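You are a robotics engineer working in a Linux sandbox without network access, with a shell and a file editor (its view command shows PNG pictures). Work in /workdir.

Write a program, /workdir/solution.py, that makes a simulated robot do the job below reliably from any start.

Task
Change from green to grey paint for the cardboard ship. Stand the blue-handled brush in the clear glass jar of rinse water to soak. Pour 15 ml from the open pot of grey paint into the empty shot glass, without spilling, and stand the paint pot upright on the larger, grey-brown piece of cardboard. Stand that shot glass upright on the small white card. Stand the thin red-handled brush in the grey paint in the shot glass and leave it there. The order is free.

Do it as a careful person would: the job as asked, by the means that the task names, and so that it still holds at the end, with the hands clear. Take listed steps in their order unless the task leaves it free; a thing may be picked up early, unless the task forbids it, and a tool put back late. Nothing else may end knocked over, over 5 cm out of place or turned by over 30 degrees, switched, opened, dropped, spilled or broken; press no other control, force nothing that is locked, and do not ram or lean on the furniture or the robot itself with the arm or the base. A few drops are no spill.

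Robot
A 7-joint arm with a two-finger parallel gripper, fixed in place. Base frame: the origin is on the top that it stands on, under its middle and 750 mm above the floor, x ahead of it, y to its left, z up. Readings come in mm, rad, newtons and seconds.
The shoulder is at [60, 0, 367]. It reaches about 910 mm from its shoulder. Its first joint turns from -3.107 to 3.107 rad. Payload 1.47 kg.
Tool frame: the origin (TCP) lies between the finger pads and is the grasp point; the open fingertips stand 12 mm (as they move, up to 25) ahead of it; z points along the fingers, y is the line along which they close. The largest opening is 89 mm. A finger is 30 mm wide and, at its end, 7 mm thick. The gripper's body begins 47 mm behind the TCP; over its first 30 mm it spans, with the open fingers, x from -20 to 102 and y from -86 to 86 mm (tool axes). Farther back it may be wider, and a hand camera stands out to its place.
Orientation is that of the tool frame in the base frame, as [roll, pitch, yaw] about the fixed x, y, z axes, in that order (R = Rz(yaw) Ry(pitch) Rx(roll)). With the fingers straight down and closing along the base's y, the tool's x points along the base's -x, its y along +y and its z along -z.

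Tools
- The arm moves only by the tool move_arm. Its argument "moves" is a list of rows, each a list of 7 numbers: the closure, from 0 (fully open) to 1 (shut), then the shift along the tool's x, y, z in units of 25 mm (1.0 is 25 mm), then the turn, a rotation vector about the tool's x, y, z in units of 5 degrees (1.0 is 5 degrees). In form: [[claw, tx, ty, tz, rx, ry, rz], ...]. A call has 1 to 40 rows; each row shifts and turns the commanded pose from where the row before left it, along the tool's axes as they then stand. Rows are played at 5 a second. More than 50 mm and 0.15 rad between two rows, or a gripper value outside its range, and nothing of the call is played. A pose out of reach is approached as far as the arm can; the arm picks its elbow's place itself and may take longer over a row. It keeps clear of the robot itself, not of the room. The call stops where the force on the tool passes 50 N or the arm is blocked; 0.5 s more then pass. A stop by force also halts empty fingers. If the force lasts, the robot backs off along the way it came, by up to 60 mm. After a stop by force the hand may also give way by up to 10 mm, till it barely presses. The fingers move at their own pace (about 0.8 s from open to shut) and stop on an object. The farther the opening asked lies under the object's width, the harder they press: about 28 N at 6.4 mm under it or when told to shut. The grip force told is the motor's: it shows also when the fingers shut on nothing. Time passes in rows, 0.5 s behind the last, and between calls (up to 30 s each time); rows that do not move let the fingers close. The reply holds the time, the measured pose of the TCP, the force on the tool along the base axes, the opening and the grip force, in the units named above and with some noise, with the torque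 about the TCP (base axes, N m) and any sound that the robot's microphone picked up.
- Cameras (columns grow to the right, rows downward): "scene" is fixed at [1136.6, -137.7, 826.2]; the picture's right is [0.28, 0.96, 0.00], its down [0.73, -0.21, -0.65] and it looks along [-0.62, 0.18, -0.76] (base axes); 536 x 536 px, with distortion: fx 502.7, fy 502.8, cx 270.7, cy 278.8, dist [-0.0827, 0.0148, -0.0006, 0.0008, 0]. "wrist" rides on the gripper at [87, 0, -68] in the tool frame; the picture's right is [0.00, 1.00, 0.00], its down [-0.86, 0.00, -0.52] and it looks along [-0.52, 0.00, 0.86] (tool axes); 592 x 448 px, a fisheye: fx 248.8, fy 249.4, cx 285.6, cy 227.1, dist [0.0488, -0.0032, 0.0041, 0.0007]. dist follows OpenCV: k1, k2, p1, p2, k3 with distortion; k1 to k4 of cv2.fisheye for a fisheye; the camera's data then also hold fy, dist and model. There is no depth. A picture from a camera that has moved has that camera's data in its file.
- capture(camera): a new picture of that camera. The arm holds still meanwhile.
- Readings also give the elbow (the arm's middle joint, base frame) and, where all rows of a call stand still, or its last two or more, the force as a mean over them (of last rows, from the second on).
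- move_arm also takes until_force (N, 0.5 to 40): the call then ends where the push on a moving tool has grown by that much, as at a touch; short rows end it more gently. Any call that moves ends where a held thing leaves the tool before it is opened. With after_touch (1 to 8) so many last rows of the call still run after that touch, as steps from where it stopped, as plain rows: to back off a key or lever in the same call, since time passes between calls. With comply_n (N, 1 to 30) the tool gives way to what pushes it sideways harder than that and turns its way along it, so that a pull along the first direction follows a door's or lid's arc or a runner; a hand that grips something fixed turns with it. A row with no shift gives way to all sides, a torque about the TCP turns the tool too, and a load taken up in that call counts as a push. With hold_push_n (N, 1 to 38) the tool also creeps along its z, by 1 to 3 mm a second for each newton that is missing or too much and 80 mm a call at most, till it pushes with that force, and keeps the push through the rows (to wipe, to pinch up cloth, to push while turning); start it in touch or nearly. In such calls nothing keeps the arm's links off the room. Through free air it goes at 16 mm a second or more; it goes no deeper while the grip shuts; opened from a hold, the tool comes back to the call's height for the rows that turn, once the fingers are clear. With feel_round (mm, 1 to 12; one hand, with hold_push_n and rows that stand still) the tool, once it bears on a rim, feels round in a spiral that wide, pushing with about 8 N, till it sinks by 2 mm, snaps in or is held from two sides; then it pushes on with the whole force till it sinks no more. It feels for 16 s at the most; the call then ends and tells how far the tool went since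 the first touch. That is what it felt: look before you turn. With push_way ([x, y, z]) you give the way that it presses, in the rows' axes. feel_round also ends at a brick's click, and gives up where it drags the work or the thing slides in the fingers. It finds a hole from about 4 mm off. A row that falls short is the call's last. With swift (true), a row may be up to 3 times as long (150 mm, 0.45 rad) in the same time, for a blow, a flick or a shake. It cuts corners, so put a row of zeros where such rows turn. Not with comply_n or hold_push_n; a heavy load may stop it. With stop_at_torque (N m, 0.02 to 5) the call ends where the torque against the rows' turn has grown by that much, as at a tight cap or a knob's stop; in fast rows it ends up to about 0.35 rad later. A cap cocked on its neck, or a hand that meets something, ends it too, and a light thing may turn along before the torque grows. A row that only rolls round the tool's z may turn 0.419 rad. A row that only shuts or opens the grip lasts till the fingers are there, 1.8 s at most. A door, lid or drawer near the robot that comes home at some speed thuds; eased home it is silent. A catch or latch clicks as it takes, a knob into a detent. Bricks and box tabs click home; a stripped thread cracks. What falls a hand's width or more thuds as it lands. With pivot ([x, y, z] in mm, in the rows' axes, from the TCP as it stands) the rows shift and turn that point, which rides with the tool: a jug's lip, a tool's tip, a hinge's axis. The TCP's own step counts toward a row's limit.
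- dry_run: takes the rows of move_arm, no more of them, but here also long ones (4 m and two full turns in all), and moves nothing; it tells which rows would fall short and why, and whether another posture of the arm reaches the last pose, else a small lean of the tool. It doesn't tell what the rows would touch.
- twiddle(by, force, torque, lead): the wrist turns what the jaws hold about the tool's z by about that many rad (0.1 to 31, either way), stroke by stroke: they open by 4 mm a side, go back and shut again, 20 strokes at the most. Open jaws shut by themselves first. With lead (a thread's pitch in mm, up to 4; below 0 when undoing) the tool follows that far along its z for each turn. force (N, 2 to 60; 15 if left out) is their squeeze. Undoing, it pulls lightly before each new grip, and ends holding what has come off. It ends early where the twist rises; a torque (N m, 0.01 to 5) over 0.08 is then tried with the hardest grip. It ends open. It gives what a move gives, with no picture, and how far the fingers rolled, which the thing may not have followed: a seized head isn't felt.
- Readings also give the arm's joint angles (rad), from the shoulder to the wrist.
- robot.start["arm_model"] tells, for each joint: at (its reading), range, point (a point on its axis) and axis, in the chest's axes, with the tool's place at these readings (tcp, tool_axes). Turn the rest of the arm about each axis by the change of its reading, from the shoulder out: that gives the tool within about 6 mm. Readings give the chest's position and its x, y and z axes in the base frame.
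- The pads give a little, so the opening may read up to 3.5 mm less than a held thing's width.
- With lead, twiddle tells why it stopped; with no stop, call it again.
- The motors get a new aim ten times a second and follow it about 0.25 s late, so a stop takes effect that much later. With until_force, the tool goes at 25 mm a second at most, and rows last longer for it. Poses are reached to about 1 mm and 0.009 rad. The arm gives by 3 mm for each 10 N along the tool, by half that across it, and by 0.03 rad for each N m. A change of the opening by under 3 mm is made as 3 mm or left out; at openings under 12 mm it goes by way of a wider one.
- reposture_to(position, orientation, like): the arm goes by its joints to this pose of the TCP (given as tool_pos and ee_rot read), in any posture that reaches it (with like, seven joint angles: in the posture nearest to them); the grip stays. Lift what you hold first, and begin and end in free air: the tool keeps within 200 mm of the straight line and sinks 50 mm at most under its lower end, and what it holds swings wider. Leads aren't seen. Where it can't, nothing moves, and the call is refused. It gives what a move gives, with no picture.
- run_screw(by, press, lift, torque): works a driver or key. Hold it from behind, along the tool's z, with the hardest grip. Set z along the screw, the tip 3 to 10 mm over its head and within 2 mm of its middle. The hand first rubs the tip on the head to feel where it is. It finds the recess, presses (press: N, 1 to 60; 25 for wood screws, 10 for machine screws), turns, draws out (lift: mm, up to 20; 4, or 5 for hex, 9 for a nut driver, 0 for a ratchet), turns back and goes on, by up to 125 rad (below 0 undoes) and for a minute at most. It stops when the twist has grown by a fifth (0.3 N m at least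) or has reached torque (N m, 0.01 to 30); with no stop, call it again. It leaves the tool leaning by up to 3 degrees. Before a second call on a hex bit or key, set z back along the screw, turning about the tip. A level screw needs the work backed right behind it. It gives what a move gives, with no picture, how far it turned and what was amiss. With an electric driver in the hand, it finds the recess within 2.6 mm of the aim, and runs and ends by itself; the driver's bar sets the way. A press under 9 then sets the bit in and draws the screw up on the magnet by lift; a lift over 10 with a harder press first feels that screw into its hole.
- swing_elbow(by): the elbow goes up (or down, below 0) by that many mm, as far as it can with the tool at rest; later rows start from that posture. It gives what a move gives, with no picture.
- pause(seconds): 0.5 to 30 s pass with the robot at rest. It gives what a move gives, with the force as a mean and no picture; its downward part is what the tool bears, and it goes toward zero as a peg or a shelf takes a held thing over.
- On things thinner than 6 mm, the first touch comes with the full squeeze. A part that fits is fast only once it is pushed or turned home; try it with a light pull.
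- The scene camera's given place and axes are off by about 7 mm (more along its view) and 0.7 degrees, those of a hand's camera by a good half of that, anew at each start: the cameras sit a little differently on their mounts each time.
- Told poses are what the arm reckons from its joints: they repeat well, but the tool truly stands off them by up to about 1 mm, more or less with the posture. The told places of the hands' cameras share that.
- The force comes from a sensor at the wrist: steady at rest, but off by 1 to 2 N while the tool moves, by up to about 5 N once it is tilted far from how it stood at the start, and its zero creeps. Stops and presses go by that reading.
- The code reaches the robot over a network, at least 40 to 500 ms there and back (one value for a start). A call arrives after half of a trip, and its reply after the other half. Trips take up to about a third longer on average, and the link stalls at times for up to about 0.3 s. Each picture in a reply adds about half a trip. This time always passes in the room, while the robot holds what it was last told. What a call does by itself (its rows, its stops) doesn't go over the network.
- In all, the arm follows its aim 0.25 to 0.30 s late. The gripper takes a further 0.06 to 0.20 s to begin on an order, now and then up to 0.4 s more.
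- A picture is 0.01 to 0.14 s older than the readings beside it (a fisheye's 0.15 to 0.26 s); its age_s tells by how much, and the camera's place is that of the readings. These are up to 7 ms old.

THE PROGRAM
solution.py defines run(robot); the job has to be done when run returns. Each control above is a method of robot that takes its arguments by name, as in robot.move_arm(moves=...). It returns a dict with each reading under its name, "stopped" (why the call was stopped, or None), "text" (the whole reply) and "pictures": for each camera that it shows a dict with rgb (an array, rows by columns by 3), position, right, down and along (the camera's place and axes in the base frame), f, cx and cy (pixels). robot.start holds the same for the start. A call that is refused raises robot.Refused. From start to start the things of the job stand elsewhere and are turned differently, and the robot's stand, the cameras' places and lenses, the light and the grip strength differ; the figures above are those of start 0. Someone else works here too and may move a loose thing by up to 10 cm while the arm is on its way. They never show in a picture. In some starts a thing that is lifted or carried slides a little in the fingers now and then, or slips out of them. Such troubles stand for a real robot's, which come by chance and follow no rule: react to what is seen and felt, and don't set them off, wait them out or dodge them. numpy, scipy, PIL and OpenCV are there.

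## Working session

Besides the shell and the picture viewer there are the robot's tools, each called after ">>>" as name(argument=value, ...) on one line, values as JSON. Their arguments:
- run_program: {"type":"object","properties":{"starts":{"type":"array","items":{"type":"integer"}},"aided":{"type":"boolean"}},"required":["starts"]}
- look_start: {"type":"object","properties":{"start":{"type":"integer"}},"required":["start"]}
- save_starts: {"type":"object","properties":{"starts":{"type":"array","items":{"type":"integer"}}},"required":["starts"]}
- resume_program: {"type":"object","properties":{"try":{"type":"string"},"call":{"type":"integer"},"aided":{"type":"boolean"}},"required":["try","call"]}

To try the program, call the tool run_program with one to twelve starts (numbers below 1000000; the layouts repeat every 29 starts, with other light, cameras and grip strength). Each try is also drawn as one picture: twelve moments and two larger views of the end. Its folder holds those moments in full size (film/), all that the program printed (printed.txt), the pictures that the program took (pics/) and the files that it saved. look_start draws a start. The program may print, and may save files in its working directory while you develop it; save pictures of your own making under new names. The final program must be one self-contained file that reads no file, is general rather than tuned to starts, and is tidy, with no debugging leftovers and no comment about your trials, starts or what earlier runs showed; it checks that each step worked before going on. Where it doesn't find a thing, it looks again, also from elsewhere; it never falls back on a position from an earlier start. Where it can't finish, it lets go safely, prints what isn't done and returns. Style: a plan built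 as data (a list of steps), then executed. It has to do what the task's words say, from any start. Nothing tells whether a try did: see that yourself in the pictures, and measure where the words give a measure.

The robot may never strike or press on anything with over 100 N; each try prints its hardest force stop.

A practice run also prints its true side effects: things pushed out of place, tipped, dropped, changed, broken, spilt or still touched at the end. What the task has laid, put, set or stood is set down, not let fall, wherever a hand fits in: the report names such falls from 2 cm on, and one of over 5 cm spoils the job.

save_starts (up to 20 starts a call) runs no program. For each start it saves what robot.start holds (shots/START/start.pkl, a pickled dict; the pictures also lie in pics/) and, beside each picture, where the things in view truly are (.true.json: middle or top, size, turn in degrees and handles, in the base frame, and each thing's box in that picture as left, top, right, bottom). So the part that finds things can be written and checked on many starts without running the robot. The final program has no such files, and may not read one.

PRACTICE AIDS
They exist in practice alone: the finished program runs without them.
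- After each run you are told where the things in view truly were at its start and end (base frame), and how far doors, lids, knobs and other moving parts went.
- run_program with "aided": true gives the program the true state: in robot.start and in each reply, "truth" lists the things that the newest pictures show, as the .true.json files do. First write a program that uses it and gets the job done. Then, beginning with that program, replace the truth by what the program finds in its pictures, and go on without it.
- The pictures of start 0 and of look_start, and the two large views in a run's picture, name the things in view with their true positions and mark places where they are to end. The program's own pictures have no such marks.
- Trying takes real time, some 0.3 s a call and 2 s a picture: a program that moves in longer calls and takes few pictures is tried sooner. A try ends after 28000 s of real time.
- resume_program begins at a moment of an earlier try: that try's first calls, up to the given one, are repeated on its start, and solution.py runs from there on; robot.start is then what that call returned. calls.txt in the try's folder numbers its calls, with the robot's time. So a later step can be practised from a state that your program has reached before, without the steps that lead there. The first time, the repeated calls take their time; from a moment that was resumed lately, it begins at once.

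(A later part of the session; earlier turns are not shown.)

```bash
cd /workdir && ls dev dev/parts && wc -l dev/head.py dev/parts/*.py solution.py && cat dev/head.py dev/parts/05_things.py dev/parts/10_geometry.py
```

```text
dev:
base0.py
cal.pkl
cam.py
data.py
deskdir.py
devlog.py
head.py
kin.py
lib0.py
mk.sh
mklib.sh
mont.py
parts
r_cal.py
r_dip.py
r_dry.py
r_survey.py
show.py
survey_run.py
t9.py
t_cal.py
t_carve.py
t_crop.py
t_desk.py
t_find.py
t_fing.py
t_hand.py
t_near.py
t_nom.py
t_plan.py
t_reach.py
t_reg.py
t_seat.py
t_trace.py
t_unroll.py
t_vol.py
t_vol2.py
t_vol3.py
t_vol4.py
t_wood.py

dev/parts:
05_things.py
10_geometry.py
20_view.py
25_calib.py
30_find.py
35_level.py
40_arm.py
45_survey.py
50_desk.py
60_plan.py
62_seat.py
70_job.py
    28 dev/head.py
    50 dev/parts/05_things.py
    59 dev/parts/10_geometry.py
    69 dev/parts/20_view.py
    23 dev/parts/25_calib.py
   180 dev/parts/30_find.py
    28 dev/parts/35_level.py
   183 dev/parts/40_arm.py
    32 dev/parts/45_survey.py
   125 dev/parts/50_desk.py
   321 dev/parts/60_plan.py
    49 dev/parts/62_seat.py
   338 dev/parts/70_job.py
  1530 solution.py
  3015 total
from dataclasses import dataclass, replace

import cv2
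import numpy as np
from scipy import ndimage, optimize
from scipy.spatial import cKDTree
from scipy.spatial.transform import Rotation
DEG = np.pi / 180
UP = np.array([0.0, 0.0, 1.0])
SHOULDER = np.array([60.0, 0.0, 367.0])
OPENING = 89.0
MOUNT = np.array([87.0, 0.0, -68.0])
SURVEY_HEIGHT = 305.0
CELL = 7.0
STAND = (-160, -130, 60), (150, 255, 125)
REACH = 649.0                               # of the wrist, from the shoulder
PAD = 15.0                                  # half the width of a finger
LIP = 17.5                                  # radius of the pot's pouring edge
PAST = 4.0                                  # how far the lip is held past the middle of the glass
STEEP = 12 * DEG                            # the lean of a brush on its way into a vessel
RELEASE = 50.0                              # the opening that lets a standing brush go
SURE = 0.3                                  # the least score of a sighting that is trusted
ATTEMPTS = 7
REST, STEEPEST = 35.0, 90.0                 # tilts of the pot over the glass, in degrees
DOSES = np.array([                          # ml missing, hold (s), tilt added, and more of it for so short a hold
    (1.5, 0.0, 1.5, 7.5), (3.5, 0.4, 2.5, 5.0), (6.5, 1.4, 4.5, 2.0), (12.0, 3.0, 10.0, 0.0)])


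# ---------------------------------------------------------------- the things of the job (mm)

@dataclass(frozen=True, eq=False)
class Vessel:
    name: str
    radius: float       # widest outer radius
    top: float          # height of the rim
    rim: float          # radius of the line that the rim shows in a picture
    mouth: float        # inner radius at the rim
    floor: float        # height of the inner floor
    floor_radius: float
    gape: float = 80.0  # the opening with which the hand comes to it


@dataclass(frozen=True)
class Sheet:
    name: str
    length: float
    width: float
    top: float


@dataclass(frozen=True)
class Brush:
    name: str
    length: float
    head: float         # bristles and ferrule
    radius: float
    channel: int        # the colour of the handle: 0 red, 2 blue
    pinches: tuple      # where it may be taken, from the tip
    gape: float = 32.0


POT = Vessel("grey paint pot", 22.0, 50.0, 17.8, 17.0, 2.0, 20.0)
GLASS = Vessel("shot glass", 21.3, 50.0, 19.3, 18.6, 8.0, 14.25)
JAR = Vessel("rinse jar", 32.0, 85.0, 27.5, 26.0, 4.0, 27.0)
CARDBOARD = Sheet("cardboard", 150.0, 90.0, 3.0)
CARD = Sheet("white card", 110.0, 70.0, 2.0)
RED = Brush("red brush", 188.0, 51.0, 3.0, 0, (100, 125))
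BLUE = Brush("blue brush", 253.0, 51.0, 4.0, 2, (140, 155))
THINGS = (CARD, CARDBOARD, POT, JAR, GLASS, RED, BLUE)


@dataclass
class Sighting:
    centre: np.ndarray  # on the desk
    heading: float      # of a sheet's long side, or towards a brush's bristles
    score: float


# ---------------------------------------------------------------- geometry

def unit(v):
    return v / np.linalg.norm(v, axis=-1, keepdims=True)


def turn(vector):
    """Rotation matrices of rotation vectors."""
    vector = np.asarray(vector, float)
    return Rotation.from_rotvec(vector.reshape(-1, 3)).as_matrix().reshape(vector.shape + (3,))


def turn_between(a, b):
    """Rotation vectors, in base axes, that take the orientations a to b."""
    m = b @ np.swapaxes(a, -1, -2)
    return Rotation.from_matrix(m.reshape(-1, 3, 3)).as_rotvec().reshape(m.shape[:-1])


def wrap(angle):
    return (angle + np.pi) % (2 * np.pi) - np.pi


def level(heading):
    """Horizontal unit vectors."""
    heading = np.asarray(heading, float)
    return np.stack([np.cos(heading), np.sin(heading), np.zeros_like(heading)], -1)


def at(xy, z):
    return np.array([xy[0], xy[1], z], float)


def bearing(p):
    """Direction of a place as seen from the shoulder."""
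    return np.arctan2(p[..., 1] - SHOULDER[1], p[..., 0] - SHOULDER[0])


def span(p):
    """Horizontal distance of a place from the shoulder."""
    return np.hypot(p[..., 0] - SHOULDER[0], p[..., 1] - SHOULDER[1])


def polar(radius, heading, z):
    return at(SHOULDER, z) + np.asarray(radius)[..., None] * level(heading)


def facing(heading, pitch):
    """Tool orientation that points along heading, pitch below level, with the camera on top."""
    heading, pitch = np.broadcast_arrays(np.asarray(heading, float), np.asarray(pitch, float))
    s, c = np.sin(pitch)[..., None], np.cos(pitch)[..., None]
    x, z = s * level(heading) + c * UP, c * level(heading) - s * UP
    return np.stack([x, np.cross(z, x), z], -1)


def fingertip(width):
    """How far the fingertips stand ahead of the TCP."""
    return np.interp(width, [0, 22, 44, 67, OPENING], [25, 24.5, 22.5, 18.5, 12])
```

```bash
cd /workdir && cat dev/parts/40_arm.py dev/parts/45_survey.py dev/parts/50_desk.py
```

```text
# ---------------------------------------------------------------- the arm

class Chain:
    """The arm's kinematics, for many postures at once."""

    def __init__(self, start):
        model, axes = start["arm_model"], np.array(start["chest axes"], float).T
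        origin = np.array(start["chest position"], float)
        self.zero, self.limits = np.array(model["at"]), np.array(model["range"])
        self.points = np.array(model["point"]) @ axes.T + origin
        self.axes = unit(np.array(model["axis"]) @ axes.T)
        self.cross = np.array([np.cross(np.eye(3), axis) for axis in self.axes])
        self.tcp = axes @ np.array(model["tcp"]) + origin
        self.tool = axes @ np.array(model["tool_axes"]).T

    def forward(self, q):
        """Tool places and orientations, and a point and the direction of each joint's axis."""
        frame, shift = np.tile(np.eye(3), (len(q), 1, 1)), np.zeros((len(q), 3))
        points, axes = [], []
        for point, axis, cross, angle in zip(self.points, self.axes, self.cross, (q - self.zero).T):
            points.append(frame @ point + shift)
            axes.append(frame @ axis)
            angle = angle[:, None, None]
            frame = frame @ (np.eye(3) + np.sin(angle) * cross + (1 - np.cos(angle)) * (cross @ cross))
            shift = points[-1] - frame @ point
        return frame @ self.tcp + shift, frame @ self.tool, np.stack(points, 1), np.stack(axes, 1)

    @staticmethod
    def seed(p, frame, bend):
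        """Elbow-up postures to start solving from, with the wrist bent one way or the other."""
        q = np.tile([0.0, 0.5, 0.0, 1.7, 0.0, 0.0, 0.0], (len(p), 1))
        q[:, 0], q[:, 5] = bearing(p - 247 * frame[:, :, 2]), 0.8 * bend
        side = np.cross(UP, level(q[:, 0]))
        q[:, 6] = np.arctan2(-np.sum(side * frame[:, :, 0], 1), -np.sum(side * frame[:, :, 1], 1))
        return q

    def settle(self, q, error, rounds, ease, before_round=None):
        """Damped least squares within the joints' ranges. error(p, frame) is a shift and a turn, nan where free."""
        low, high = self.limits.T + [[0.08], [-0.08]]
        change = np.zeros_like(q)
        for _ in range(rounds):
            q = before_round(q) if before_round else q
            p, frame, points, axes = self.forward(q)
            miss = error(p, frame) / (300, 300, 300, 1, 1, 1)
            jacobian = np.concatenate([np.cross(axes, p[:, None] - points) / 300, axes], 2) * ~np.isnan(miss[:, None])
            miss = np.nan_to_num(miss)
            weighted = jacobian * (ease * np.clip(np.where(change > 0, high - q, q - low) / 0.1, 1e-3, 1))[..., None]
            gram = np.swapaxes(jacobian, 1, 2) @ weighted + 2e-4 * np.eye(6)
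            change = (weighted @ np.linalg.solve(gram, miss[..., None]))[..., 0]
            change *= np.minimum(1, 0.35 / (np.abs(change).max(1, keepdims=True) + 1e-9))
            q = np.clip(q + change, low, high)
        return q, 300 * np.linalg.norm(miss, axis=1)

    def solve(self, p, frame, q, rounds=30):
        """Postures near q for the poses, and the miss of each in mm."""
        return self.settle(q, lambda now, now_frame: np.hstack([p - now, turn_between(now_frame, frame)]), rounds,
                           np.array([1, 1, 0.03, 1, 1, 1, 1]))

    def bands(self, first, last, upright, count=17):
        """Short ways from postures to postures that hold the height, and keep an axis of the tool upright if one is given."""
        heights = np.linspace(self.forward(first)[0][:, 2], self.forward(last)[0][:, 2], count, axis=1).ravel()

        def tighten(q):
            q = q.reshape(len(first), count, 7)
            q[:, 0], q[:, -1] = first, last
            q[:, 1:-1] = (q[:, :-2] + q[:, 1:-1] + q[:, 2:]) / 3
            return q.reshape(-1, 7)

        def error(p, frame):
            miss = np.full((len(p), 6), np.nan)
            miss[:, 2] = heights - p[:, 2]
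            if upright is not None:
                miss[:, 3:5] = np.cross(frame @ upright, UP)[:, :2]
            return miss

        q = np.linspace(first, last, count, axis=1).reshape(-1, 7)
        return self.settle(q, error, 40, np.array([1, 1, 0.1, 1, 1, 1, 1]), tighten)[0].reshape(len(first), count, 7)

    def corners(self, path):
        """As few of a path's postures as give nearly the same path when joined by straight lines."""
        run_ = np.r_[0, np.cumsum(np.linalg.norm(np.diff(path, axis=0), axis=1) + 1e-6)]
        p, frames, _, _ = self.forward(path)
        short_p, short_frames, _, _ = self.forward(path[0] + (run_ / run_[-1])[:, None] * (path[-1] - path[0]))
        off = np.maximum(np.linalg.norm(p - short_p, axis=1) / 20, np.linalg.norm(turn_between(frames, short_frames), axis=1) / 0.12)
        if len(path) > 2 and (off.max() > 1 or np.linalg.norm(p[-1] - p[0]) > 400):
            k = np.argmax(off) if off.max() > 1 else len(path) // 2
            return self.corners(path[:k + 1]) + self.corners(path[k:])
        return [path[-1]]


class Trouble(Exception):
    """A step did not work; it may be tried again."""


class Arm:
    """Moves the tool through poses given in the base frame, and takes pictures."""

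    def __init__(self, robot):
        self.robot, self.chain = robot, Chain(robot.start)
        self.claw, self.mount, self.told_mounts = 0.0, MOUNT, []
        self.note(robot.start)
        self.aim = self.p, self.frame

    def note(self, reply):
        self.p = np.array(reply["tool_pos"], float)
        self.frame = Rotation.from_euler("xyz", reply["ee_rot"]).as_matrix()
        self.q = np.array(reply["joint angles"], float)
        self.width = reply["gripper_width"]
        self.stopped = reply["stopped"]

    def arrived(self, p, frame):
        """Whether the tool stands at the pose; the next rows start from it if so."""
        there = (not self.stopped and np.linalg.norm(self.p - p) < 3
                 and np.linalg.norm(turn_between(self.frame, frame)) < 0.025)
        self.aim = (p, frame) if there else (self.p, self.frame)
        return there

    def rows(self, way, step, swing):
        """Rows of move_arm that lead straight from pose to pose, and the pose after each."""
        (p, frame), rows, poses = self.aim, [], []
        for goal, goal_frame in way:
            shift, spin = goal - p, turn_between(frame, goal_frame)
            count = int(max(np.linalg.norm(shift) / step, np.linalg.norm(spin) / swing, 0.01) + 0.999)
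            for _ in range(count):
                row = [self.claw, *(shift @ frame / count / 25), *(spin @ frame / count / (5 * DEG))]
                rows.append([float(value) for value in row])
                p, frame = p + shift / count, turn(spin / count) @ frame
                poses.append((p, frame))
        return rows, poses

    def attempt(self, way, step=48, swing=0.14, **options):
        """Goes along the poses; tells whether the last one was reached."""
        rows, poses = self.rows(way, step, swing)
        for first in range(0, len(rows), 40):
            self.note(self.robot.move_arm(moves=rows[first:first + 40], **options))
            if not self.arrived(*poses[min(first + 40, len(rows)) - 1]):
                return False
        return True

    def follow(self, way, step=48, swing=0.14, **options):
        if not self.attempt(way, step, swing, **options):
            raise Trouble(f"the arm stopped short ({self.stopped or 'out of reach'})")

    def go(self, p, frame=None, **options):
        self.follow([(p, self.aim[1] if frame is None else frame)], **options)

    def touch(self, p, force):
        """Creeps towards a place; tells whether something was met on the way."""
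        self.attempt([(p, self.aim[1])], step=1.5, until_force=force)
        return bool(self.stopped)

    def swing_to(self, q, pose=None):
        """Goes by the joints to a posture; by way of rows where the arm will not."""
        p, frame = pose or [value[0] for value in self.chain.forward(q[None])[:2]]
        try:
            self.note(self.robot.reposture_to(position=p.tolist(), like=q.tolist(),
                                              orientation=Rotation.from_matrix(frame).as_euler("xyz").tolist()))
        except self.robot.Refused as why:
            print('  refused', why)
            between = self.chain.forward(np.linspace(self.q, q, 3 + int(np.abs(q - self.q).max() / 0.1))[1:-1])
            self.attempt([*zip(*between[:2]), (p, frame)], step=30)
        return self.arrived(p, frame)

    def travel(self, path, pose):
        """Follows a path of postures, which ends in the pose."""
        for q in self.chain.corners(path)[:-1]:
            self.swing_to(q)
            if self.stopped:
                raise Trouble(f"the arm was stopped ({self.stopped})")
        if not self.swing_to(path[-1], pose) and not self.attempt([pose]):
            raise Trouble(f"the arm stopped short ({self.stopped or 'out of reach'})")

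    def open_to(self, width):
        self.claw = float(np.clip(1 - width / OPENING, 0, 1))
        self.note(self.robot.move_arm(moves=[[self.claw, 0, 0, 0, 0, 0, 0]] * 2))

    def look(self):
        picture = self.robot.capture(camera="wrist")["pictures"]["wrist"]
        self.told_mounts.append((picture["position"] - self.p) @ self.frame)
        p = picture["position"] - self.frame @ np.mean(self.told_mounts, 0)
        return View(picture, p, self.frame, self.width, self.mount)


def desk_sector(views):
    """The bearings between which the far part of the desk lies."""
    bearings = np.arange(-110, 111) * DEG
    ring = polar(np.arange(720, 860, 10.0)[:, None], bearings, 0)
    votes = sum(seen & (wood > 0.7) for wood, seen in (view.read(ring, view.wood) for view in views))
    wood = ndimage.binary_opening((votes >= 2).mean(0) > 0.3, iterations=2)
    if not wood.any():
        raise Trouble("the desk is not in sight")
    return bearings[wood][[0, -1]]


def survey(arm, twist):
    """Pictures of the whole desk from high above it, and the bearing of its middle."""
    def look_from(radius, heading, pitch):
        p, frame = polar(radius, heading + twist, SURVEY_HEIGHT), facing(heading + twist, pitch * DEG)
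        q, _ = arm.chain.solve(p[None], frame[None], arm.chain.seed(p[None], frame[None], 1))
        arm.travel(arm.chain.bands(arm.q[None], q, None)[0], (p, frame))
        return arm.look()

    side = 1 if bearing(arm.p) > 0 else -1
    views = [look_from(380, side * heading * DEG, 73) for heading in (72, 36, 0, -36, -72)]
    low, high = desk_sector(views)
    headings = low + (high - low) * np.array([0.15, 0.55, 0.95])[::side]
    views += [look_from(540, heading, 62) for heading in headings]
    views += [look_from(700, heading, 58) for heading in headings[::-1]]
    views += [look_from(300, headings.mean() + side * heading * DEG, 86) for heading in (-22, 28)]
    arm.mount = camera_mount(views)
    for view in views:
        view.seat(arm.mount)
    return views, headings.mean()


# ---------------------------------------------------------------- the desk and what stands on it

def desk_top(grid, vote):
    """The rectangle that takes in the most votes for wood."""
    best = np.zeros(vote.shape, bool)
    for heading in np.arange(0, 90) * DEG:
        strips = [np.ones(vote.shape, bool)] * 2
        for k in (0, 1, 0, 1):
            bins = ((grid - grid[0, 0]) @ level(heading + k * np.pi / 2) / CELL).astype(int)
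            bins -= bins.min()
            total = np.cumsum(np.bincount(bins.ravel(), (vote * strips[1 - k]).ravel()))
            last = np.argmax(total - np.minimum.accumulate(total))
            strips[k] = (bins > np.argmin(total[:last + 1])) & (bins <= last)
        if vote[strips[0] & strips[1]].sum() > vote[best].sum():
            best = strips[0] & strips[1]
    return best


def block(low, high, step=12):
    ticks = [np.linspace(a, b, int((b - a) / step) + 2) for a, b in zip(low, high)]
    return np.stack(np.meshgrid(*ticks), -1).reshape(-1, 3)


def tube(centre, radius, top):
    ring = centre + radius * level(np.arange(0, 360, 15) * DEG)
    return (ring + np.arange(top, 0, -8.0)[:, None, None] * UP).reshape(-1, 3)


def outside(thing, place, points):
    """How far points lie outside the footprint of a thing."""
    offset = points - place.centre
    if isinstance(thing, Vessel):
        return np.hypot(offset[..., 0], offset[..., 1]) - thing.radius
    width = thing.width if isinstance(thing, Sheet) else 3 * thing.radius
    return np.maximum(np.abs(offset @ level(place.heading)) - thing.length / 2,
                      np.abs(offset @ level(place.heading + np.pi / 2)) - width / 2)


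class Desk:
    """Where the things of the job are, and the room that is not known to be free."""

    def __init__(self, views, heading):
        self.centre = polar(400, heading, 0)
        self.grid = lattice(self.centre, 630, CELL, 0)
        self.heights = np.arange(0, 225, 8.0)
        wood, seen = fuse(views, self.grid, lambda view, points: view.read(points, np.float32(view.wood > 0.68)), 900)
        blue, _ = fuse(views, self.grid, lambda view, points: view.read(points, view.log[..., 2] - view.log[..., 0]), 900)
        self.top = ndimage.binary_erosion(desk_top(self.grid, np.where(seen & (span(self.grid) > 300), wood - 0.35, 0.02)))
        wall = ndimage.binary_opening(blue > 0.3, iterations=5) & (span(self.grid) > 350) & ndimage.binary_dilation(self.top, iterations=7)
        wall = self.grid[wall & ~self.top][::3] + np.arange(0, 500, 25.0)[:, None, None] * UP
        self.fixed = np.vstack([wall.reshape(-1, 3), block(*STAND), tube(np.zeros(3), 70, 450)])
        self.solid = np.repeat(self.top[..., None], len(self.heights), 2)
        self.sightings = np.zeros(self.solid.shape, np.int16)
        self.accounted = np.zeros(self.top.shape, bool)
        self.places, self.standing, self.trees = {}, {}, {}
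        for view in views:
            self.carve(view)

    def carve(self, view):
        """Frees the room through which a picture shows the bare desk."""
        cells = np.nonzero(self.solid)
        bare = cv2.erode(np.float32(view.wood > 0.68), disc(1))
        wood, seen = view.read(self.grid[cells[:2]] + self.heights[cells[2], None] * UP, bare)
        self.solid[cells] = ~(seen & (wood > 0.9))
        self.sightings[cells] += seen
        self.trees = {}

    def may_hold(self, thing, points):
        """Whether the thing can be at these points: on the desk before the robot, and not where another vessel is."""
        cells = np.moveaxis((points - self.grid[0, 0])[..., :2] / CELL, -1, 0)
        free = ndimage.map_coordinates(self.top, cells, order=0) & (points @ unit(at(self.centre, 0)) > 90)
        for other, place in self.places.items():
            if isinstance(thing, Vessel) and isinstance(other, Vessel) and other is not thing:
                free &= outside(other, place, points) > 8
        return free

    def note(self, thing, place):
        if isinstance(thing, Vessel):
            place.centre[2] = sum(sheet.top for sheet in (CARD, CARDBOARD)
                                  if outside(sheet, self.places[sheet], place.centre) < 0)
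        self.places[thing] = place
        self.accounted |= outside(thing, place, self.grid) < 14
        self.trees = {}

    def stand(self, brush, ends):
        self.standing[brush], self.trees = ends, {}

    def lose(self, thing, near):
        """Notes that the thing has to be searched for."""
        self.places[thing], self.trees = Sighting(at(near, 0), 0.0, 0.0), {}
        self.standing.pop(thing, None)

    def clutter(self):
        """Points of all that rises from the desk and is not a thing of the job."""
        layer = self.solid[..., 0] & ~self.accounted
        layer = ndimage.binary_dilation(ndimage.binary_opening(layer, np.ones((2, 2)))) & layer
        points = [self.grid[layer]]
        for k, z in list(enumerate(self.heights))[1:]:
            layer = (ndimage.binary_dilation(layer) if k % 2 else layer) & self.solid[..., k] & ~self.accounted
            if z > 125:
                layer &= self.sightings[..., k] >= 4
            points.append(self.grid[layer] + z * UP)
            if k == 2:      # paint may stand in a glass, which the pictures show as free room
                points += [self.grid[layer] + z * UP for z in (30, 40, GLASS.top)]
        return np.vstack(points)

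    def obstacles(self, *but):
        """A search tree of all that is in the way, but for the things named."""
        if but in self.trees:
            return self.trees[but]
        points = [self.fixed, self.clutter()]
        for thing, place in self.places.items():
            if thing in but or isinstance(thing, Sheet):
                continue
            if isinstance(thing, Vessel):
                points.append(tube(place.centre, thing.radius, thing.top))
            elif thing in self.standing:
                points.append(np.linspace(*self.standing[thing], 30))
            else:
                along = np.linspace(-0.5, 0.5, 30)[:, None] * thing.length * level(place.heading)
                points.append(at(place.centre, 2 * thing.radius) + along)
        self.trees[but] = cKDTree(np.vstack(points), balanced_tree=False)
        return self.trees[but]
```

```bash
cd /workdir && cat dev/parts/60_plan.py dev/parts/62_seat.py
```

```text
# ---------------------------------------------------------------- grips, and ways for the hand

@dataclass
class Grip:
    """How a thing sits in the hand. A thing's own z runs from its foot (a brush's tip) to its top."""
    thing: object
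    foot: np.ndarray    # in the tool frame
    axes: np.ndarray    # the thing's axes in the tool frame
    cost: float = 0.0

    def poses(self, foot, axes):
        """Tool poses that give the thing these poses."""
        frame = axes @ self.axes.T
        return foot - frame @ self.foot, frame

    def spheres(self):
        if isinstance(self.thing, Vessel):
            heights, radius = np.array([15.0, 35.0]), self.thing.radius + 4
        else:
            heights, radius = np.linspace(4, self.thing.length, 14), 8.0
        return np.c_[self.foot + heights[:, None] * self.axes[:, 2], np.full(len(heights), radius)]


def make_grip(thing, pitch, height, ahead, cost):
    """The hand pitched down along the thing's x, with the TCP at a height on its axis or short of it."""
    axes = facing(0, pitch * DEG).T
    return Grip(thing, axes @ (ahead, 0, -height), axes, cost)


def grips(thing):
    """The grips that suit a thing."""
    if thing is POT:
        return [make_grip(thing, pitch, 30, 0, abs(pitch - 45) * 0.6) for pitch in (38, 45, 52, 59)]
    if thing is GLASS:
        return [make_grip(thing, pitch, height, ahead, 1.2 * ahead + 0.1 * abs(pitch - 50))
                for pitch in (38, 44, 52, 62) for height, ahead in ((40, 0), (45, 6), (48, 11))]
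    choice = []
    for pitch in (0, 12, 22):
        s, c = np.sin(pitch * DEG), np.cos(pitch * DEG)
        ahead = fingertip(0) * c + PAD * s - thing.radius
        for pinch in thing.pinches:
            height = pinch + fingertip(0) * s - PAD * c * (pitch > 0)
            choice.append(make_grip(thing, pitch, height, ahead, 2.0 * pitch))
    return choice


def hand_spheres(width):
    """Spheres (x, y, z, radius) around the hand, in the tool frame; the first eight are the pads."""
    tip, half = fingertip(width), width / 2
    pads = [(x, s * (half + 4.5), tip - z, 8) for x in (-8, 8) for z in (7, 22) for s in (1, -1)]
    sides = [(0, half + 11, tip - 44, 17), (0, half + 27, tip - 64, 19), (0, 0.4 * half + 50, -72, 18),
             (0, 28, -68, 23), (0, 22, -105, 32), (0, 16, -140, 38), (94, 7, -76, 23)]
    middle = [(-47, 0, -86, 21), (-47, 0, -110, 21), (55, 0, -100, 25), (0, 0, -185, 44), (0, 0, -230, 44), (0, 0, -275, 46)]
    return np.array(pads + [(x, s * y, z, r) for x, y, z, r in sides for s in (1, -1)] + middle)


def spun(angles):
    return turn(np.asarray(angles, float)[..., None] * UP)


def leaning(towards, lean):
    return turn(np.asarray(lean, float)[..., None] * level(towards + np.pi / 2))


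def sequence(*poses):
    """Stacks the poses of many candidate ways: places (ways, poses, 3) and frames (ways, poses, 3, 3)."""
    places, frames = zip(*poses)
    return np.stack(places, 1), np.stack(frames, 1)


def only(ways):
    """The poses of a single way."""
    return list(zip(ways[0][0], ways[1][0]))


def pick_ways(grip, place, choices):
    """Straight in along the fingers. A choice is the hand's heading for a vessel, and its roll for a brush."""
    thing, foot, axes = grip.thing, place.centre, spun(choices[:, 0])
    if isinstance(thing, Brush):
        foot = at(foot + thing.length / 2 * level(place.heading), thing.radius)
        axes = spun(place.heading + np.pi) @ turn([0, np.pi / 2, 0]) @ axes
    p, frame = grip.poses(foot, axes)
    return sequence(*[(p - back * frame[:, :, 2], frame) for back in (120, 80, 40, 0)])


def place_ways(grip, place, choices):
    """From where the spot is in sight, over it and down. A choice is a heading and an offset from the spot."""
    heading = choices[:, 0]
    p, frame = grip.poses(place.centre + choices[:, 1:] @ np.eye(2, 3), spun(heading))
    return sequence((p - 90 * level(heading) + 130 * UP, frame), (p + 70 * UP, frame), (p + 25 * UP, frame), (p, frame))


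def pour_pose(grip, glass, heading, tilt):
    """The pot's lip just past the middle of the glass, as low as the pot's side lets it come."""
    s, c = np.sin(tilt), np.cos(tilt)
    bulge, overlap = POT.radius - LIP, GLASS.radius + PAST
    rise = np.minimum((overlap + bulge * c) * c / np.maximum(s, 0.01), POT.top * c + 4 * (1 - s)) + bulge * s + 6
    axes = spun(heading) @ turn([0, tilt, 0])
    lip = glass.centre + (GLASS.top + rise) * UP + PAST * level(heading)
    return grip.poses(lip - axes @ (LIP, 0, POT.top), axes)


def pour_ways(grip, glass, choices):
    heading = choices[:, 0]
    p, frame = pour_pose(grip, glass, heading, 0.0)
    return sequence((p - 70 * level(heading) + 40 * UP, frame),
                    *[pour_pose(grip, glass, heading, tilt * DEG) for tilt in (0, 30, 50, 70, 90)])


def aimed(frame, sight, target, height):
    """The tool's places from which the camera, at a height over the target, has it in a direction of the tool frame."""
    way = (frame @ np.asarray(sight)[..., None])[..., 0]
    return target + way * (height / way[:, 2])[:, None] - frame @ MOUNT


def stand_ways(grip, vessel, place, choices):
    """From where the vessel is in sight, over it, tip first down to the floor, over towards the rim, and away.

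    A choice is a heading, the way to lean, and the side of the fingers on which the vessel is seen."""
    heading, towards, side = choices.T
    depth, inward = vessel.top - vessel.floor, -level(towards)
    floor = place.centre + vessel.floor * UP
    steep = leaning(towards, STEEP) @ spun(heading)
    entry = floor + 0.5 * depth * np.tan(STEEP) * inward
    over = entry + (depth + 25) * UP
    p, frame = grip.poses(over, leaning(heading, STEEP) @ spun(heading))
    lookout = aimed(frame, np.c_[-1.2 + 0 * side, 0.65 * side, 1 + 0 * side], place.centre, (p + frame @ MOUNT)[:, 2] + 15), frame
    out, gap = vessel.floor_radius - 8, vessel.mouth - 8
    p, frame = grip.poses(floor + out * inward, leaning(towards, np.arctan2(out + gap, depth)) @ spun(heading))
    return sequence(lookout, grip.poses(over, steep), grip.poses(entry, steep), (p, frame), (p - 70 * frame[:, :, 2], frame))


def combinations(*values):
    return np.stack(np.meshgrid(*values), -1).reshape(-1, len(values))


def clearances(chain, tree, p, frame, q, spheres):
    """For each pose, the least gap between the obstacles and the spheres or the forearm."""
    joints = chain.forward(q)[2]
    arm = np.stack([joints[:, 5] + share * (joints[:, 3] - joints[:, 5]) for share in (0, 0.25, 0.5)], 1)
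    centres = np.concatenate([p[:, None] + spheres[:, :3] @ np.swapaxes(frame, 1, 2), arm], 1)
    radii = np.r_[spheres[:, 3], 62, 52, 52]
    gaps = tree.query(centres, distance_upper_bound=115)[0] - radii
    over = centres[:, 8:, 2] - radii[8:]
    return np.minimum(gaps.min(1), 2 * over.min(1))


def strain(chain, q, miss):
    """The cost of postures that are stretched, folded or twisted."""
    spare = REACH - np.linalg.norm(chain.forward(q)[2][:, 5] - SHOULDER, axis=1)
    excess = np.maximum(np.abs(q) - (3.0, 2.0, 0.2, 2.5, 2.0, 2.4, 2.7), 0)
    return (1000 * (miss > 1) + 300 * (spare < 2) + 0.12 * np.maximum(18 - spare, 0) ** 2
            + excess @ (0, 0, 15, 25, 20, 20, 25) + 200 * np.maximum(q[:, 3] - 2.9, 0))


def crowding(gap, wanted=30):
    return 0.04 * np.maximum(wanted - gap, 0) ** 2 + 12 * np.maximum(6 - gap, 0)


@dataclass
class Way:
    cost: float
    gap: float
    choice: np.ndarray
    start: tuple        # the pose in which it begins
    q: np.ndarray       # and the posture


class Planner:
    """Chooses grips and ways that the arm can reach and that keep clear of things."""

    def __init__(self, arm, desk):
        self.arm, self.chain, self.desk = arm, arm.chain, desk
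        self.failed = []    # where ways began that did not work

    def best(self, ways, choices, costs, tree, width, load=None):
        """The cheapest of the candidate ways, each tried with the wrist bent either way."""
        places, frames, choices, costs = (np.concatenate([value, value]) for value in (*ways, choices, costs))
        q = self.chain.seed(places[:, 0], frames[:, 0], np.repeat((1, -1), len(costs) // 2))
        spheres, postures, worst, gap = hand_spheres(width), [], 0, np.inf
        for p, frame in zip(np.swapaxes(places, 0, 1), np.swapaxes(frames, 0, 1)):
            q, miss = self.chain.solve(p, frame, q, 14 if postures else 30)
            worst = np.maximum(worst, strain(self.chain, q, miss))
            carried = spheres if postures or not load else np.vstack([spheres, load.spheres()])
            gap = np.minimum(gap, clearances(self.chain, tree, p, frame, q, carried))
            postures.append(q)
        swing = np.abs(np.diff(postures, axis=0)).max((0, 2))
        total = (costs + worst + crowding(gap) + 20 * np.maximum(swing - 0.7, 0)
                 + 0.7 * np.abs(postures[0] - self.arm.q)[:, 4:].sum(1))
        for start in self.failed:
            total += 15 * (np.linalg.norm(places[:, 0] - start, axis=1) < 30)
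        k = np.argmin(total)
        return Way(total[k], gap[k], choices[k:k + 1], (places[k, 0], frames[k, 0]), postures[0][k])

    @staticmethod
    def headings(place, step):
        return bearing(place.centre) + np.arange(-(150 // step), 150 // step + 1) * step * DEG

    @staticmethod
    def slant(place, headings):
        return 2 * (headings - bearing(place.centre)) ** 2

    def pick(self, grip):
        thing = grip.thing
        place = self.desk.places[thing]
        if isinstance(thing, Vessel):
            choices = self.headings(place, 7)[:, None]
            costs = self.slant(place, choices[:, 0])
        else:
            choices = np.array([[0], [7], [-7], [14], [-14]]) * DEG
            costs = 0.15 * (choices[:, 0] / DEG) ** 2
        return self.best(pick_ways(grip, place, choices), choices, costs, self.desk.obstacles(thing), thing.gape)

    def place(self, grip, place, sheet=None):
        """On a sheet, the vessel may stand off the middle as long as it stays well inside."""
        offsets = np.zeros((1, 2))
        if sheet:
            room = np.array([sheet.length, sheet.width]) / 2 - 27
            offsets = (combinations((-1, -0.5, 0, 0.5, 1), (-1, 0, 1)) * room) @ spun(place.heading)[:2, :2].T
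        headings = self.headings(place, 10)
        choices = np.c_[np.repeat(headings, len(offsets)), np.tile(offsets, (len(headings), 1))]
        costs = self.slant(place, choices[:, 0]) + 0.7 * np.hypot(choices[:, 1], choices[:, 2])
        tree = self.desk.obstacles(grip.thing)
        costs += 3 * crowding(tree.query(place.centre + choices[:, 1:] @ np.eye(2, 3) + 10 * UP)[0] - grip.thing.radius, 20)
        return self.best(place_ways(grip, place, choices), choices, costs, tree, grip.thing.gape)

    def pour(self, grip, glass):
        choices = self.headings(glass, 7)[:, None]
        return self.best(pour_ways(grip, glass, choices), choices, self.slant(glass, choices[:, 0]),
                         self.desk.obstacles(POT, GLASS), 2 * POT.radius)

    def stand(self, grip, vessel):
        """The brush is to lean away from whatever the hand has yet to get at."""
        brush, place = grip.thing, self.desk.places[vessel]
        choices = combinations(self.headings(place, 20), bearing(place.centre) + np.arange(0, 360, 45) * DEG, (1, -1))
        costs = self.slant(place, choices[:, 0])
        handles = [np.linspace(*resting(brush, vessel, place, towards), 8)[4:] for towards in choices[:, 1]]
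        costs += crowding(self.desk.obstacles(brush, vessel).query(handles)[0].min(1), 45)
        for other in (RED, BLUE, GLASS, JAR):
            if other not in (brush, vessel) and not self.desk.standing:
                apart = np.linalg.norm((handles - self.desk.places[other].centre)[..., :2], axis=-1).min(1)
                costs += 0.15 * np.maximum(220 - apart, 0)
        return self.best(stand_ways(grip, vessel, place, choices), choices, costs, self.desk.obstacles(brush), RELEASE, grip)

    def viewpoint(self, centre, grip):
        """A pose from which the camera has the place in the free part of its picture."""
        choices = combinations(self.headings(Sighting(centre, 0.0, 1.0), 30), np.array([50, 65, 80]) * DEG, (250, 310, 370))
        heading, pitch, height = choices.T
        frame, sight = facing(heading, pitch), (-0.2, 0, 1)
        if grip and isinstance(grip.thing, Vessel):
            frame = spun(heading) @ grip.axes.T
        elif grip:
            frame, sight = facing(heading, pitch / 2), (-0.7, 0.6, 1)
        p = aimed(frame, sight, centre, height)
        costs = 2 * (heading - bearing(centre)) ** 2 + 0.05 * height + 10 * (1 + frame[:, 2] @ unit(np.array(sight)))
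        return self.best(sequence((p, frame), (p - 30 * UP, frame)), choices, costs,
                         self.desk.obstacles(*([grip.thing] if grip else [])), OPENING, grip)

    def route(self, way, grip):
        """Postures that lead up, across and down to the start of a way, no higher than is needed."""
        arm, chain = self.arm, self.chain
        spheres = np.vstack([hand_spheres(arm.width)] + ([grip.spheres()] if grip else []))
        tree = self.desk.obstacles(*([grip.thing] if grip else []))
        upright = grip.axes[:, 2] if grip and isinstance(grip.thing, Vessel) else None
        heights = np.arange(100, 501, 40)
        poses = np.array([arm.p, way.start[0]]), np.array([arm.frame, way.start[1]])
        ladder = [np.array([arm.q, way.q])]
        for height in heights:
            raised = np.c_[poses[0][:, :2], np.maximum(poses[0][:, 2], height)]
            ladder.append(chain.solve(raised, poses[1], ladder[-1], 8)[0])
        ups, downs = np.swapaxes(ladder, 0, 1)
        best, least = None, np.inf
        for k, band in enumerate(chain.bands(ups[1:], downs[1:], upright)):
            q = np.linspace(band[:-1], band[1:], 3, endpoint=False).reshape(-1, 7)
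            p, frames, _, _ = chain.forward(q)
            lowest = (p[:, None, 2] + frames[:, 2] @ spheres[:, :3].T - spheres[:, 3]).min()
            tilt = 0 if upright is None else np.arccos(min(1, (frames @ upright)[:, 2].min())) / DEG
            cost = (crowding(clearances(chain, tree, p, frames, q, spheres).min() - 15, 40) + 0.03 * heights[k]
                    + 0.5 * max(JAR.top + 10 - lowest, 0) + 0.2 * tilt ** 2 + 200 * max(q[:, 3].max() - 2.85, 0))
            if cost < least:
                best, least, info = np.vstack([ups[:k + 1], band, downs[k::-1]]), cost, (heights[k], round(cost), round(tilt))
        print('route', *info, end=' ')
        return best

    def grip(self, thing, *uses):
        """The grip that serves best for picking the thing up and for all that follows, and its cost."""
        rated = sorted(((grip.cost + self.pick(grip).cost, grip) for grip in grips(thing)), key=lambda pair: pair[0])
        best, least = None, np.inf
        for cost, grip in rated:
            for use in uses:
                cost += use(grip).cost if cost < least else 0
            if cost < least:
                best, least = grip, cost
        return best, least

    def pouring_place(self, pot_grip):
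        """Where the glass is, if it can be poured into there, or else a free spot on the bare desk."""
        here = self.desk.places[GLASS]
        staying = self.pour(pot_grip, here).cost
        if staying < 20:
            return here
        spots = self.desk.grid[::3, ::3][ndimage.binary_erosion(self.desk.top, iterations=9)[::3, ::3]]
        spots = spots[(span(spots) > 400) & (span(spots) < 640)]
        room = np.minimum.reduce([self.desk.obstacles(GLASS).query(spots + 10 * UP)[0] - 20]
                                 + [outside(sheet, self.desk.places[sheet], spots) + 25 for sheet in (CARD, CARDBOARD)])
        order = np.argsort(0.03 * np.linalg.norm(spots - here.centre, axis=1) - np.minimum(room, 110))
        glass_grip, rated = grips(GLASS)[3], [(staying, here)]
        for k in order[:40:4]:
            spot = Sighting(spots[k], 0.0, 1.0)
            rated.append((10 + crowding(room[k] - 20) + self.pour(pot_grip, spot).cost + self.place(glass_grip, spot).cost, spot))
        return min(rated, key=lambda pair: pair[0])[1]


def resting(brush, vessel, place, towards, share=1.0):
    """The two ends of a brush that leans in a vessel, by a share of the most that it can."""
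    out = (vessel.floor_radius + vessel.mouth - 6) * share
    rim = place.centre + vessel.top * UP + (vessel.mouth - 3) * level(towards)
    tip = rim - out * level(towards) - (vessel.top - vessel.floor) * UP
    return tip, tip + brush.length * unit(rim - tip)


# ---------------------------------------------------------------- how a thing sits in the hand

def seat_vessel(view, grip):
    """The grip with the vessel shifted to where the picture shows its rim."""
    thing = grip.thing
    shade = np.log(cv2.GaussianBlur(view.rgb.mean(2), (0, 0), 0.8) + 25) * (1 if thing is POT else -1)
    radii = np.array([16.35, 17.75, 19.15] if thing is POT else [16.2, 17.8, 18.6, 19.4, 21.0])
    rings = radii[:, None, None] * level(np.arange(0, 360, 8) * DEG) @ grip.axes.T
    top, shift = grip.foot + thing.top * grip.axes[:, 2], np.zeros(3)
    for step, count in (((0.9, 0.8, 0.9), (26, 1, 26)), ((0.3, 0.3, 0.3), (4, 2, 4))):
        shifts = shift + combinations(*[s * np.arange(-n, n + 1) for s, n in zip(step, count)])
        values = view.read(view.p + (top + shifts[:, None, None] + rings) @ view.frame.T, shade)[0]
        line = values[:, 1:-1].max(1)
        score = np.clip(np.minimum(line - values[:, 0], line - values[:, -1]), 0, 0.4).mean(1)
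        shift = shifts[np.argmax(score - 0.001 * np.linalg.norm(shifts, axis=1))]
    return replace(grip, foot=grip.foot + shift * (1, 0, 1)), score.max()


def seat_brush(view, grip):
    """The grip with the brush slid and turned to where the picture shows the two ends of its handle."""
    thing, axis = grip.thing, grip.axes[:, 2]
    pinch = -grip.foot[0] / axis[0]
    choices = combinations(np.arange(-12, 24.0), np.arange(-14, 15.0), np.arange(-8, 9.0), (-0.8, 0, 0.8))
    slide, swing, skew, aside = choices.T
    turns = turn(np.c_[0 * swing, swing, skew] * DEG)
    feet = grip.foot + pinch * axis - (pinch + slide)[:, None] * (turns @ axis)

    def tint(along):
        points = (feet + aside[:, None] * (0, 1, 0))[:, None] + along[:, None] * (turns @ axis)[:, None]
        return view.read(view.p + points @ view.frame.T, colour)[0].mean(1)

    colour = cv2.blur(np.clip(handle_hue(thing, view), 0, 1), (3, 1))
    near = np.array([1.0, 3.0, 6.0])
    ends = tint(thing.head + near) - tint(thing.head - near) + tint(thing.length - near) - tint(thing.length + near)
    score = ends + tint(np.linspace(thing.head + 10, thing.length - 10, 8))
    k = np.argmax(score - 0.004 * np.abs(choices[:, :3]).sum(1))
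    return replace(grip, foot=feet[k], axes=turns[k] @ grip.axes), score[k] / 10


def stands_in(view, brush, vessel, place):
    """Whether the picture shows the brush's handle rising from the vessel."""
    choices = combinations(np.arange(0, 360, 4) * DEG, (0.6, 0.8, 0.9, 1.0, 1.1))
    lines = np.array([np.linspace(*resting(brush, vessel, place, *choice), 30)[12:28] for choice in choices])
    tint, seen = view.read(lines, cv2.dilate(ramp(handle_hue(brush, view), 0.45, 0.7), disc(2)))
    score = (tint * seen).sum(1) / np.maximum(seen.sum(1), 8)
    print('  stands', choices[np.argmax(score)].round(2), score.max().round(2), seen[np.argmax(score)].sum())
    return score.max() > 0.7
```

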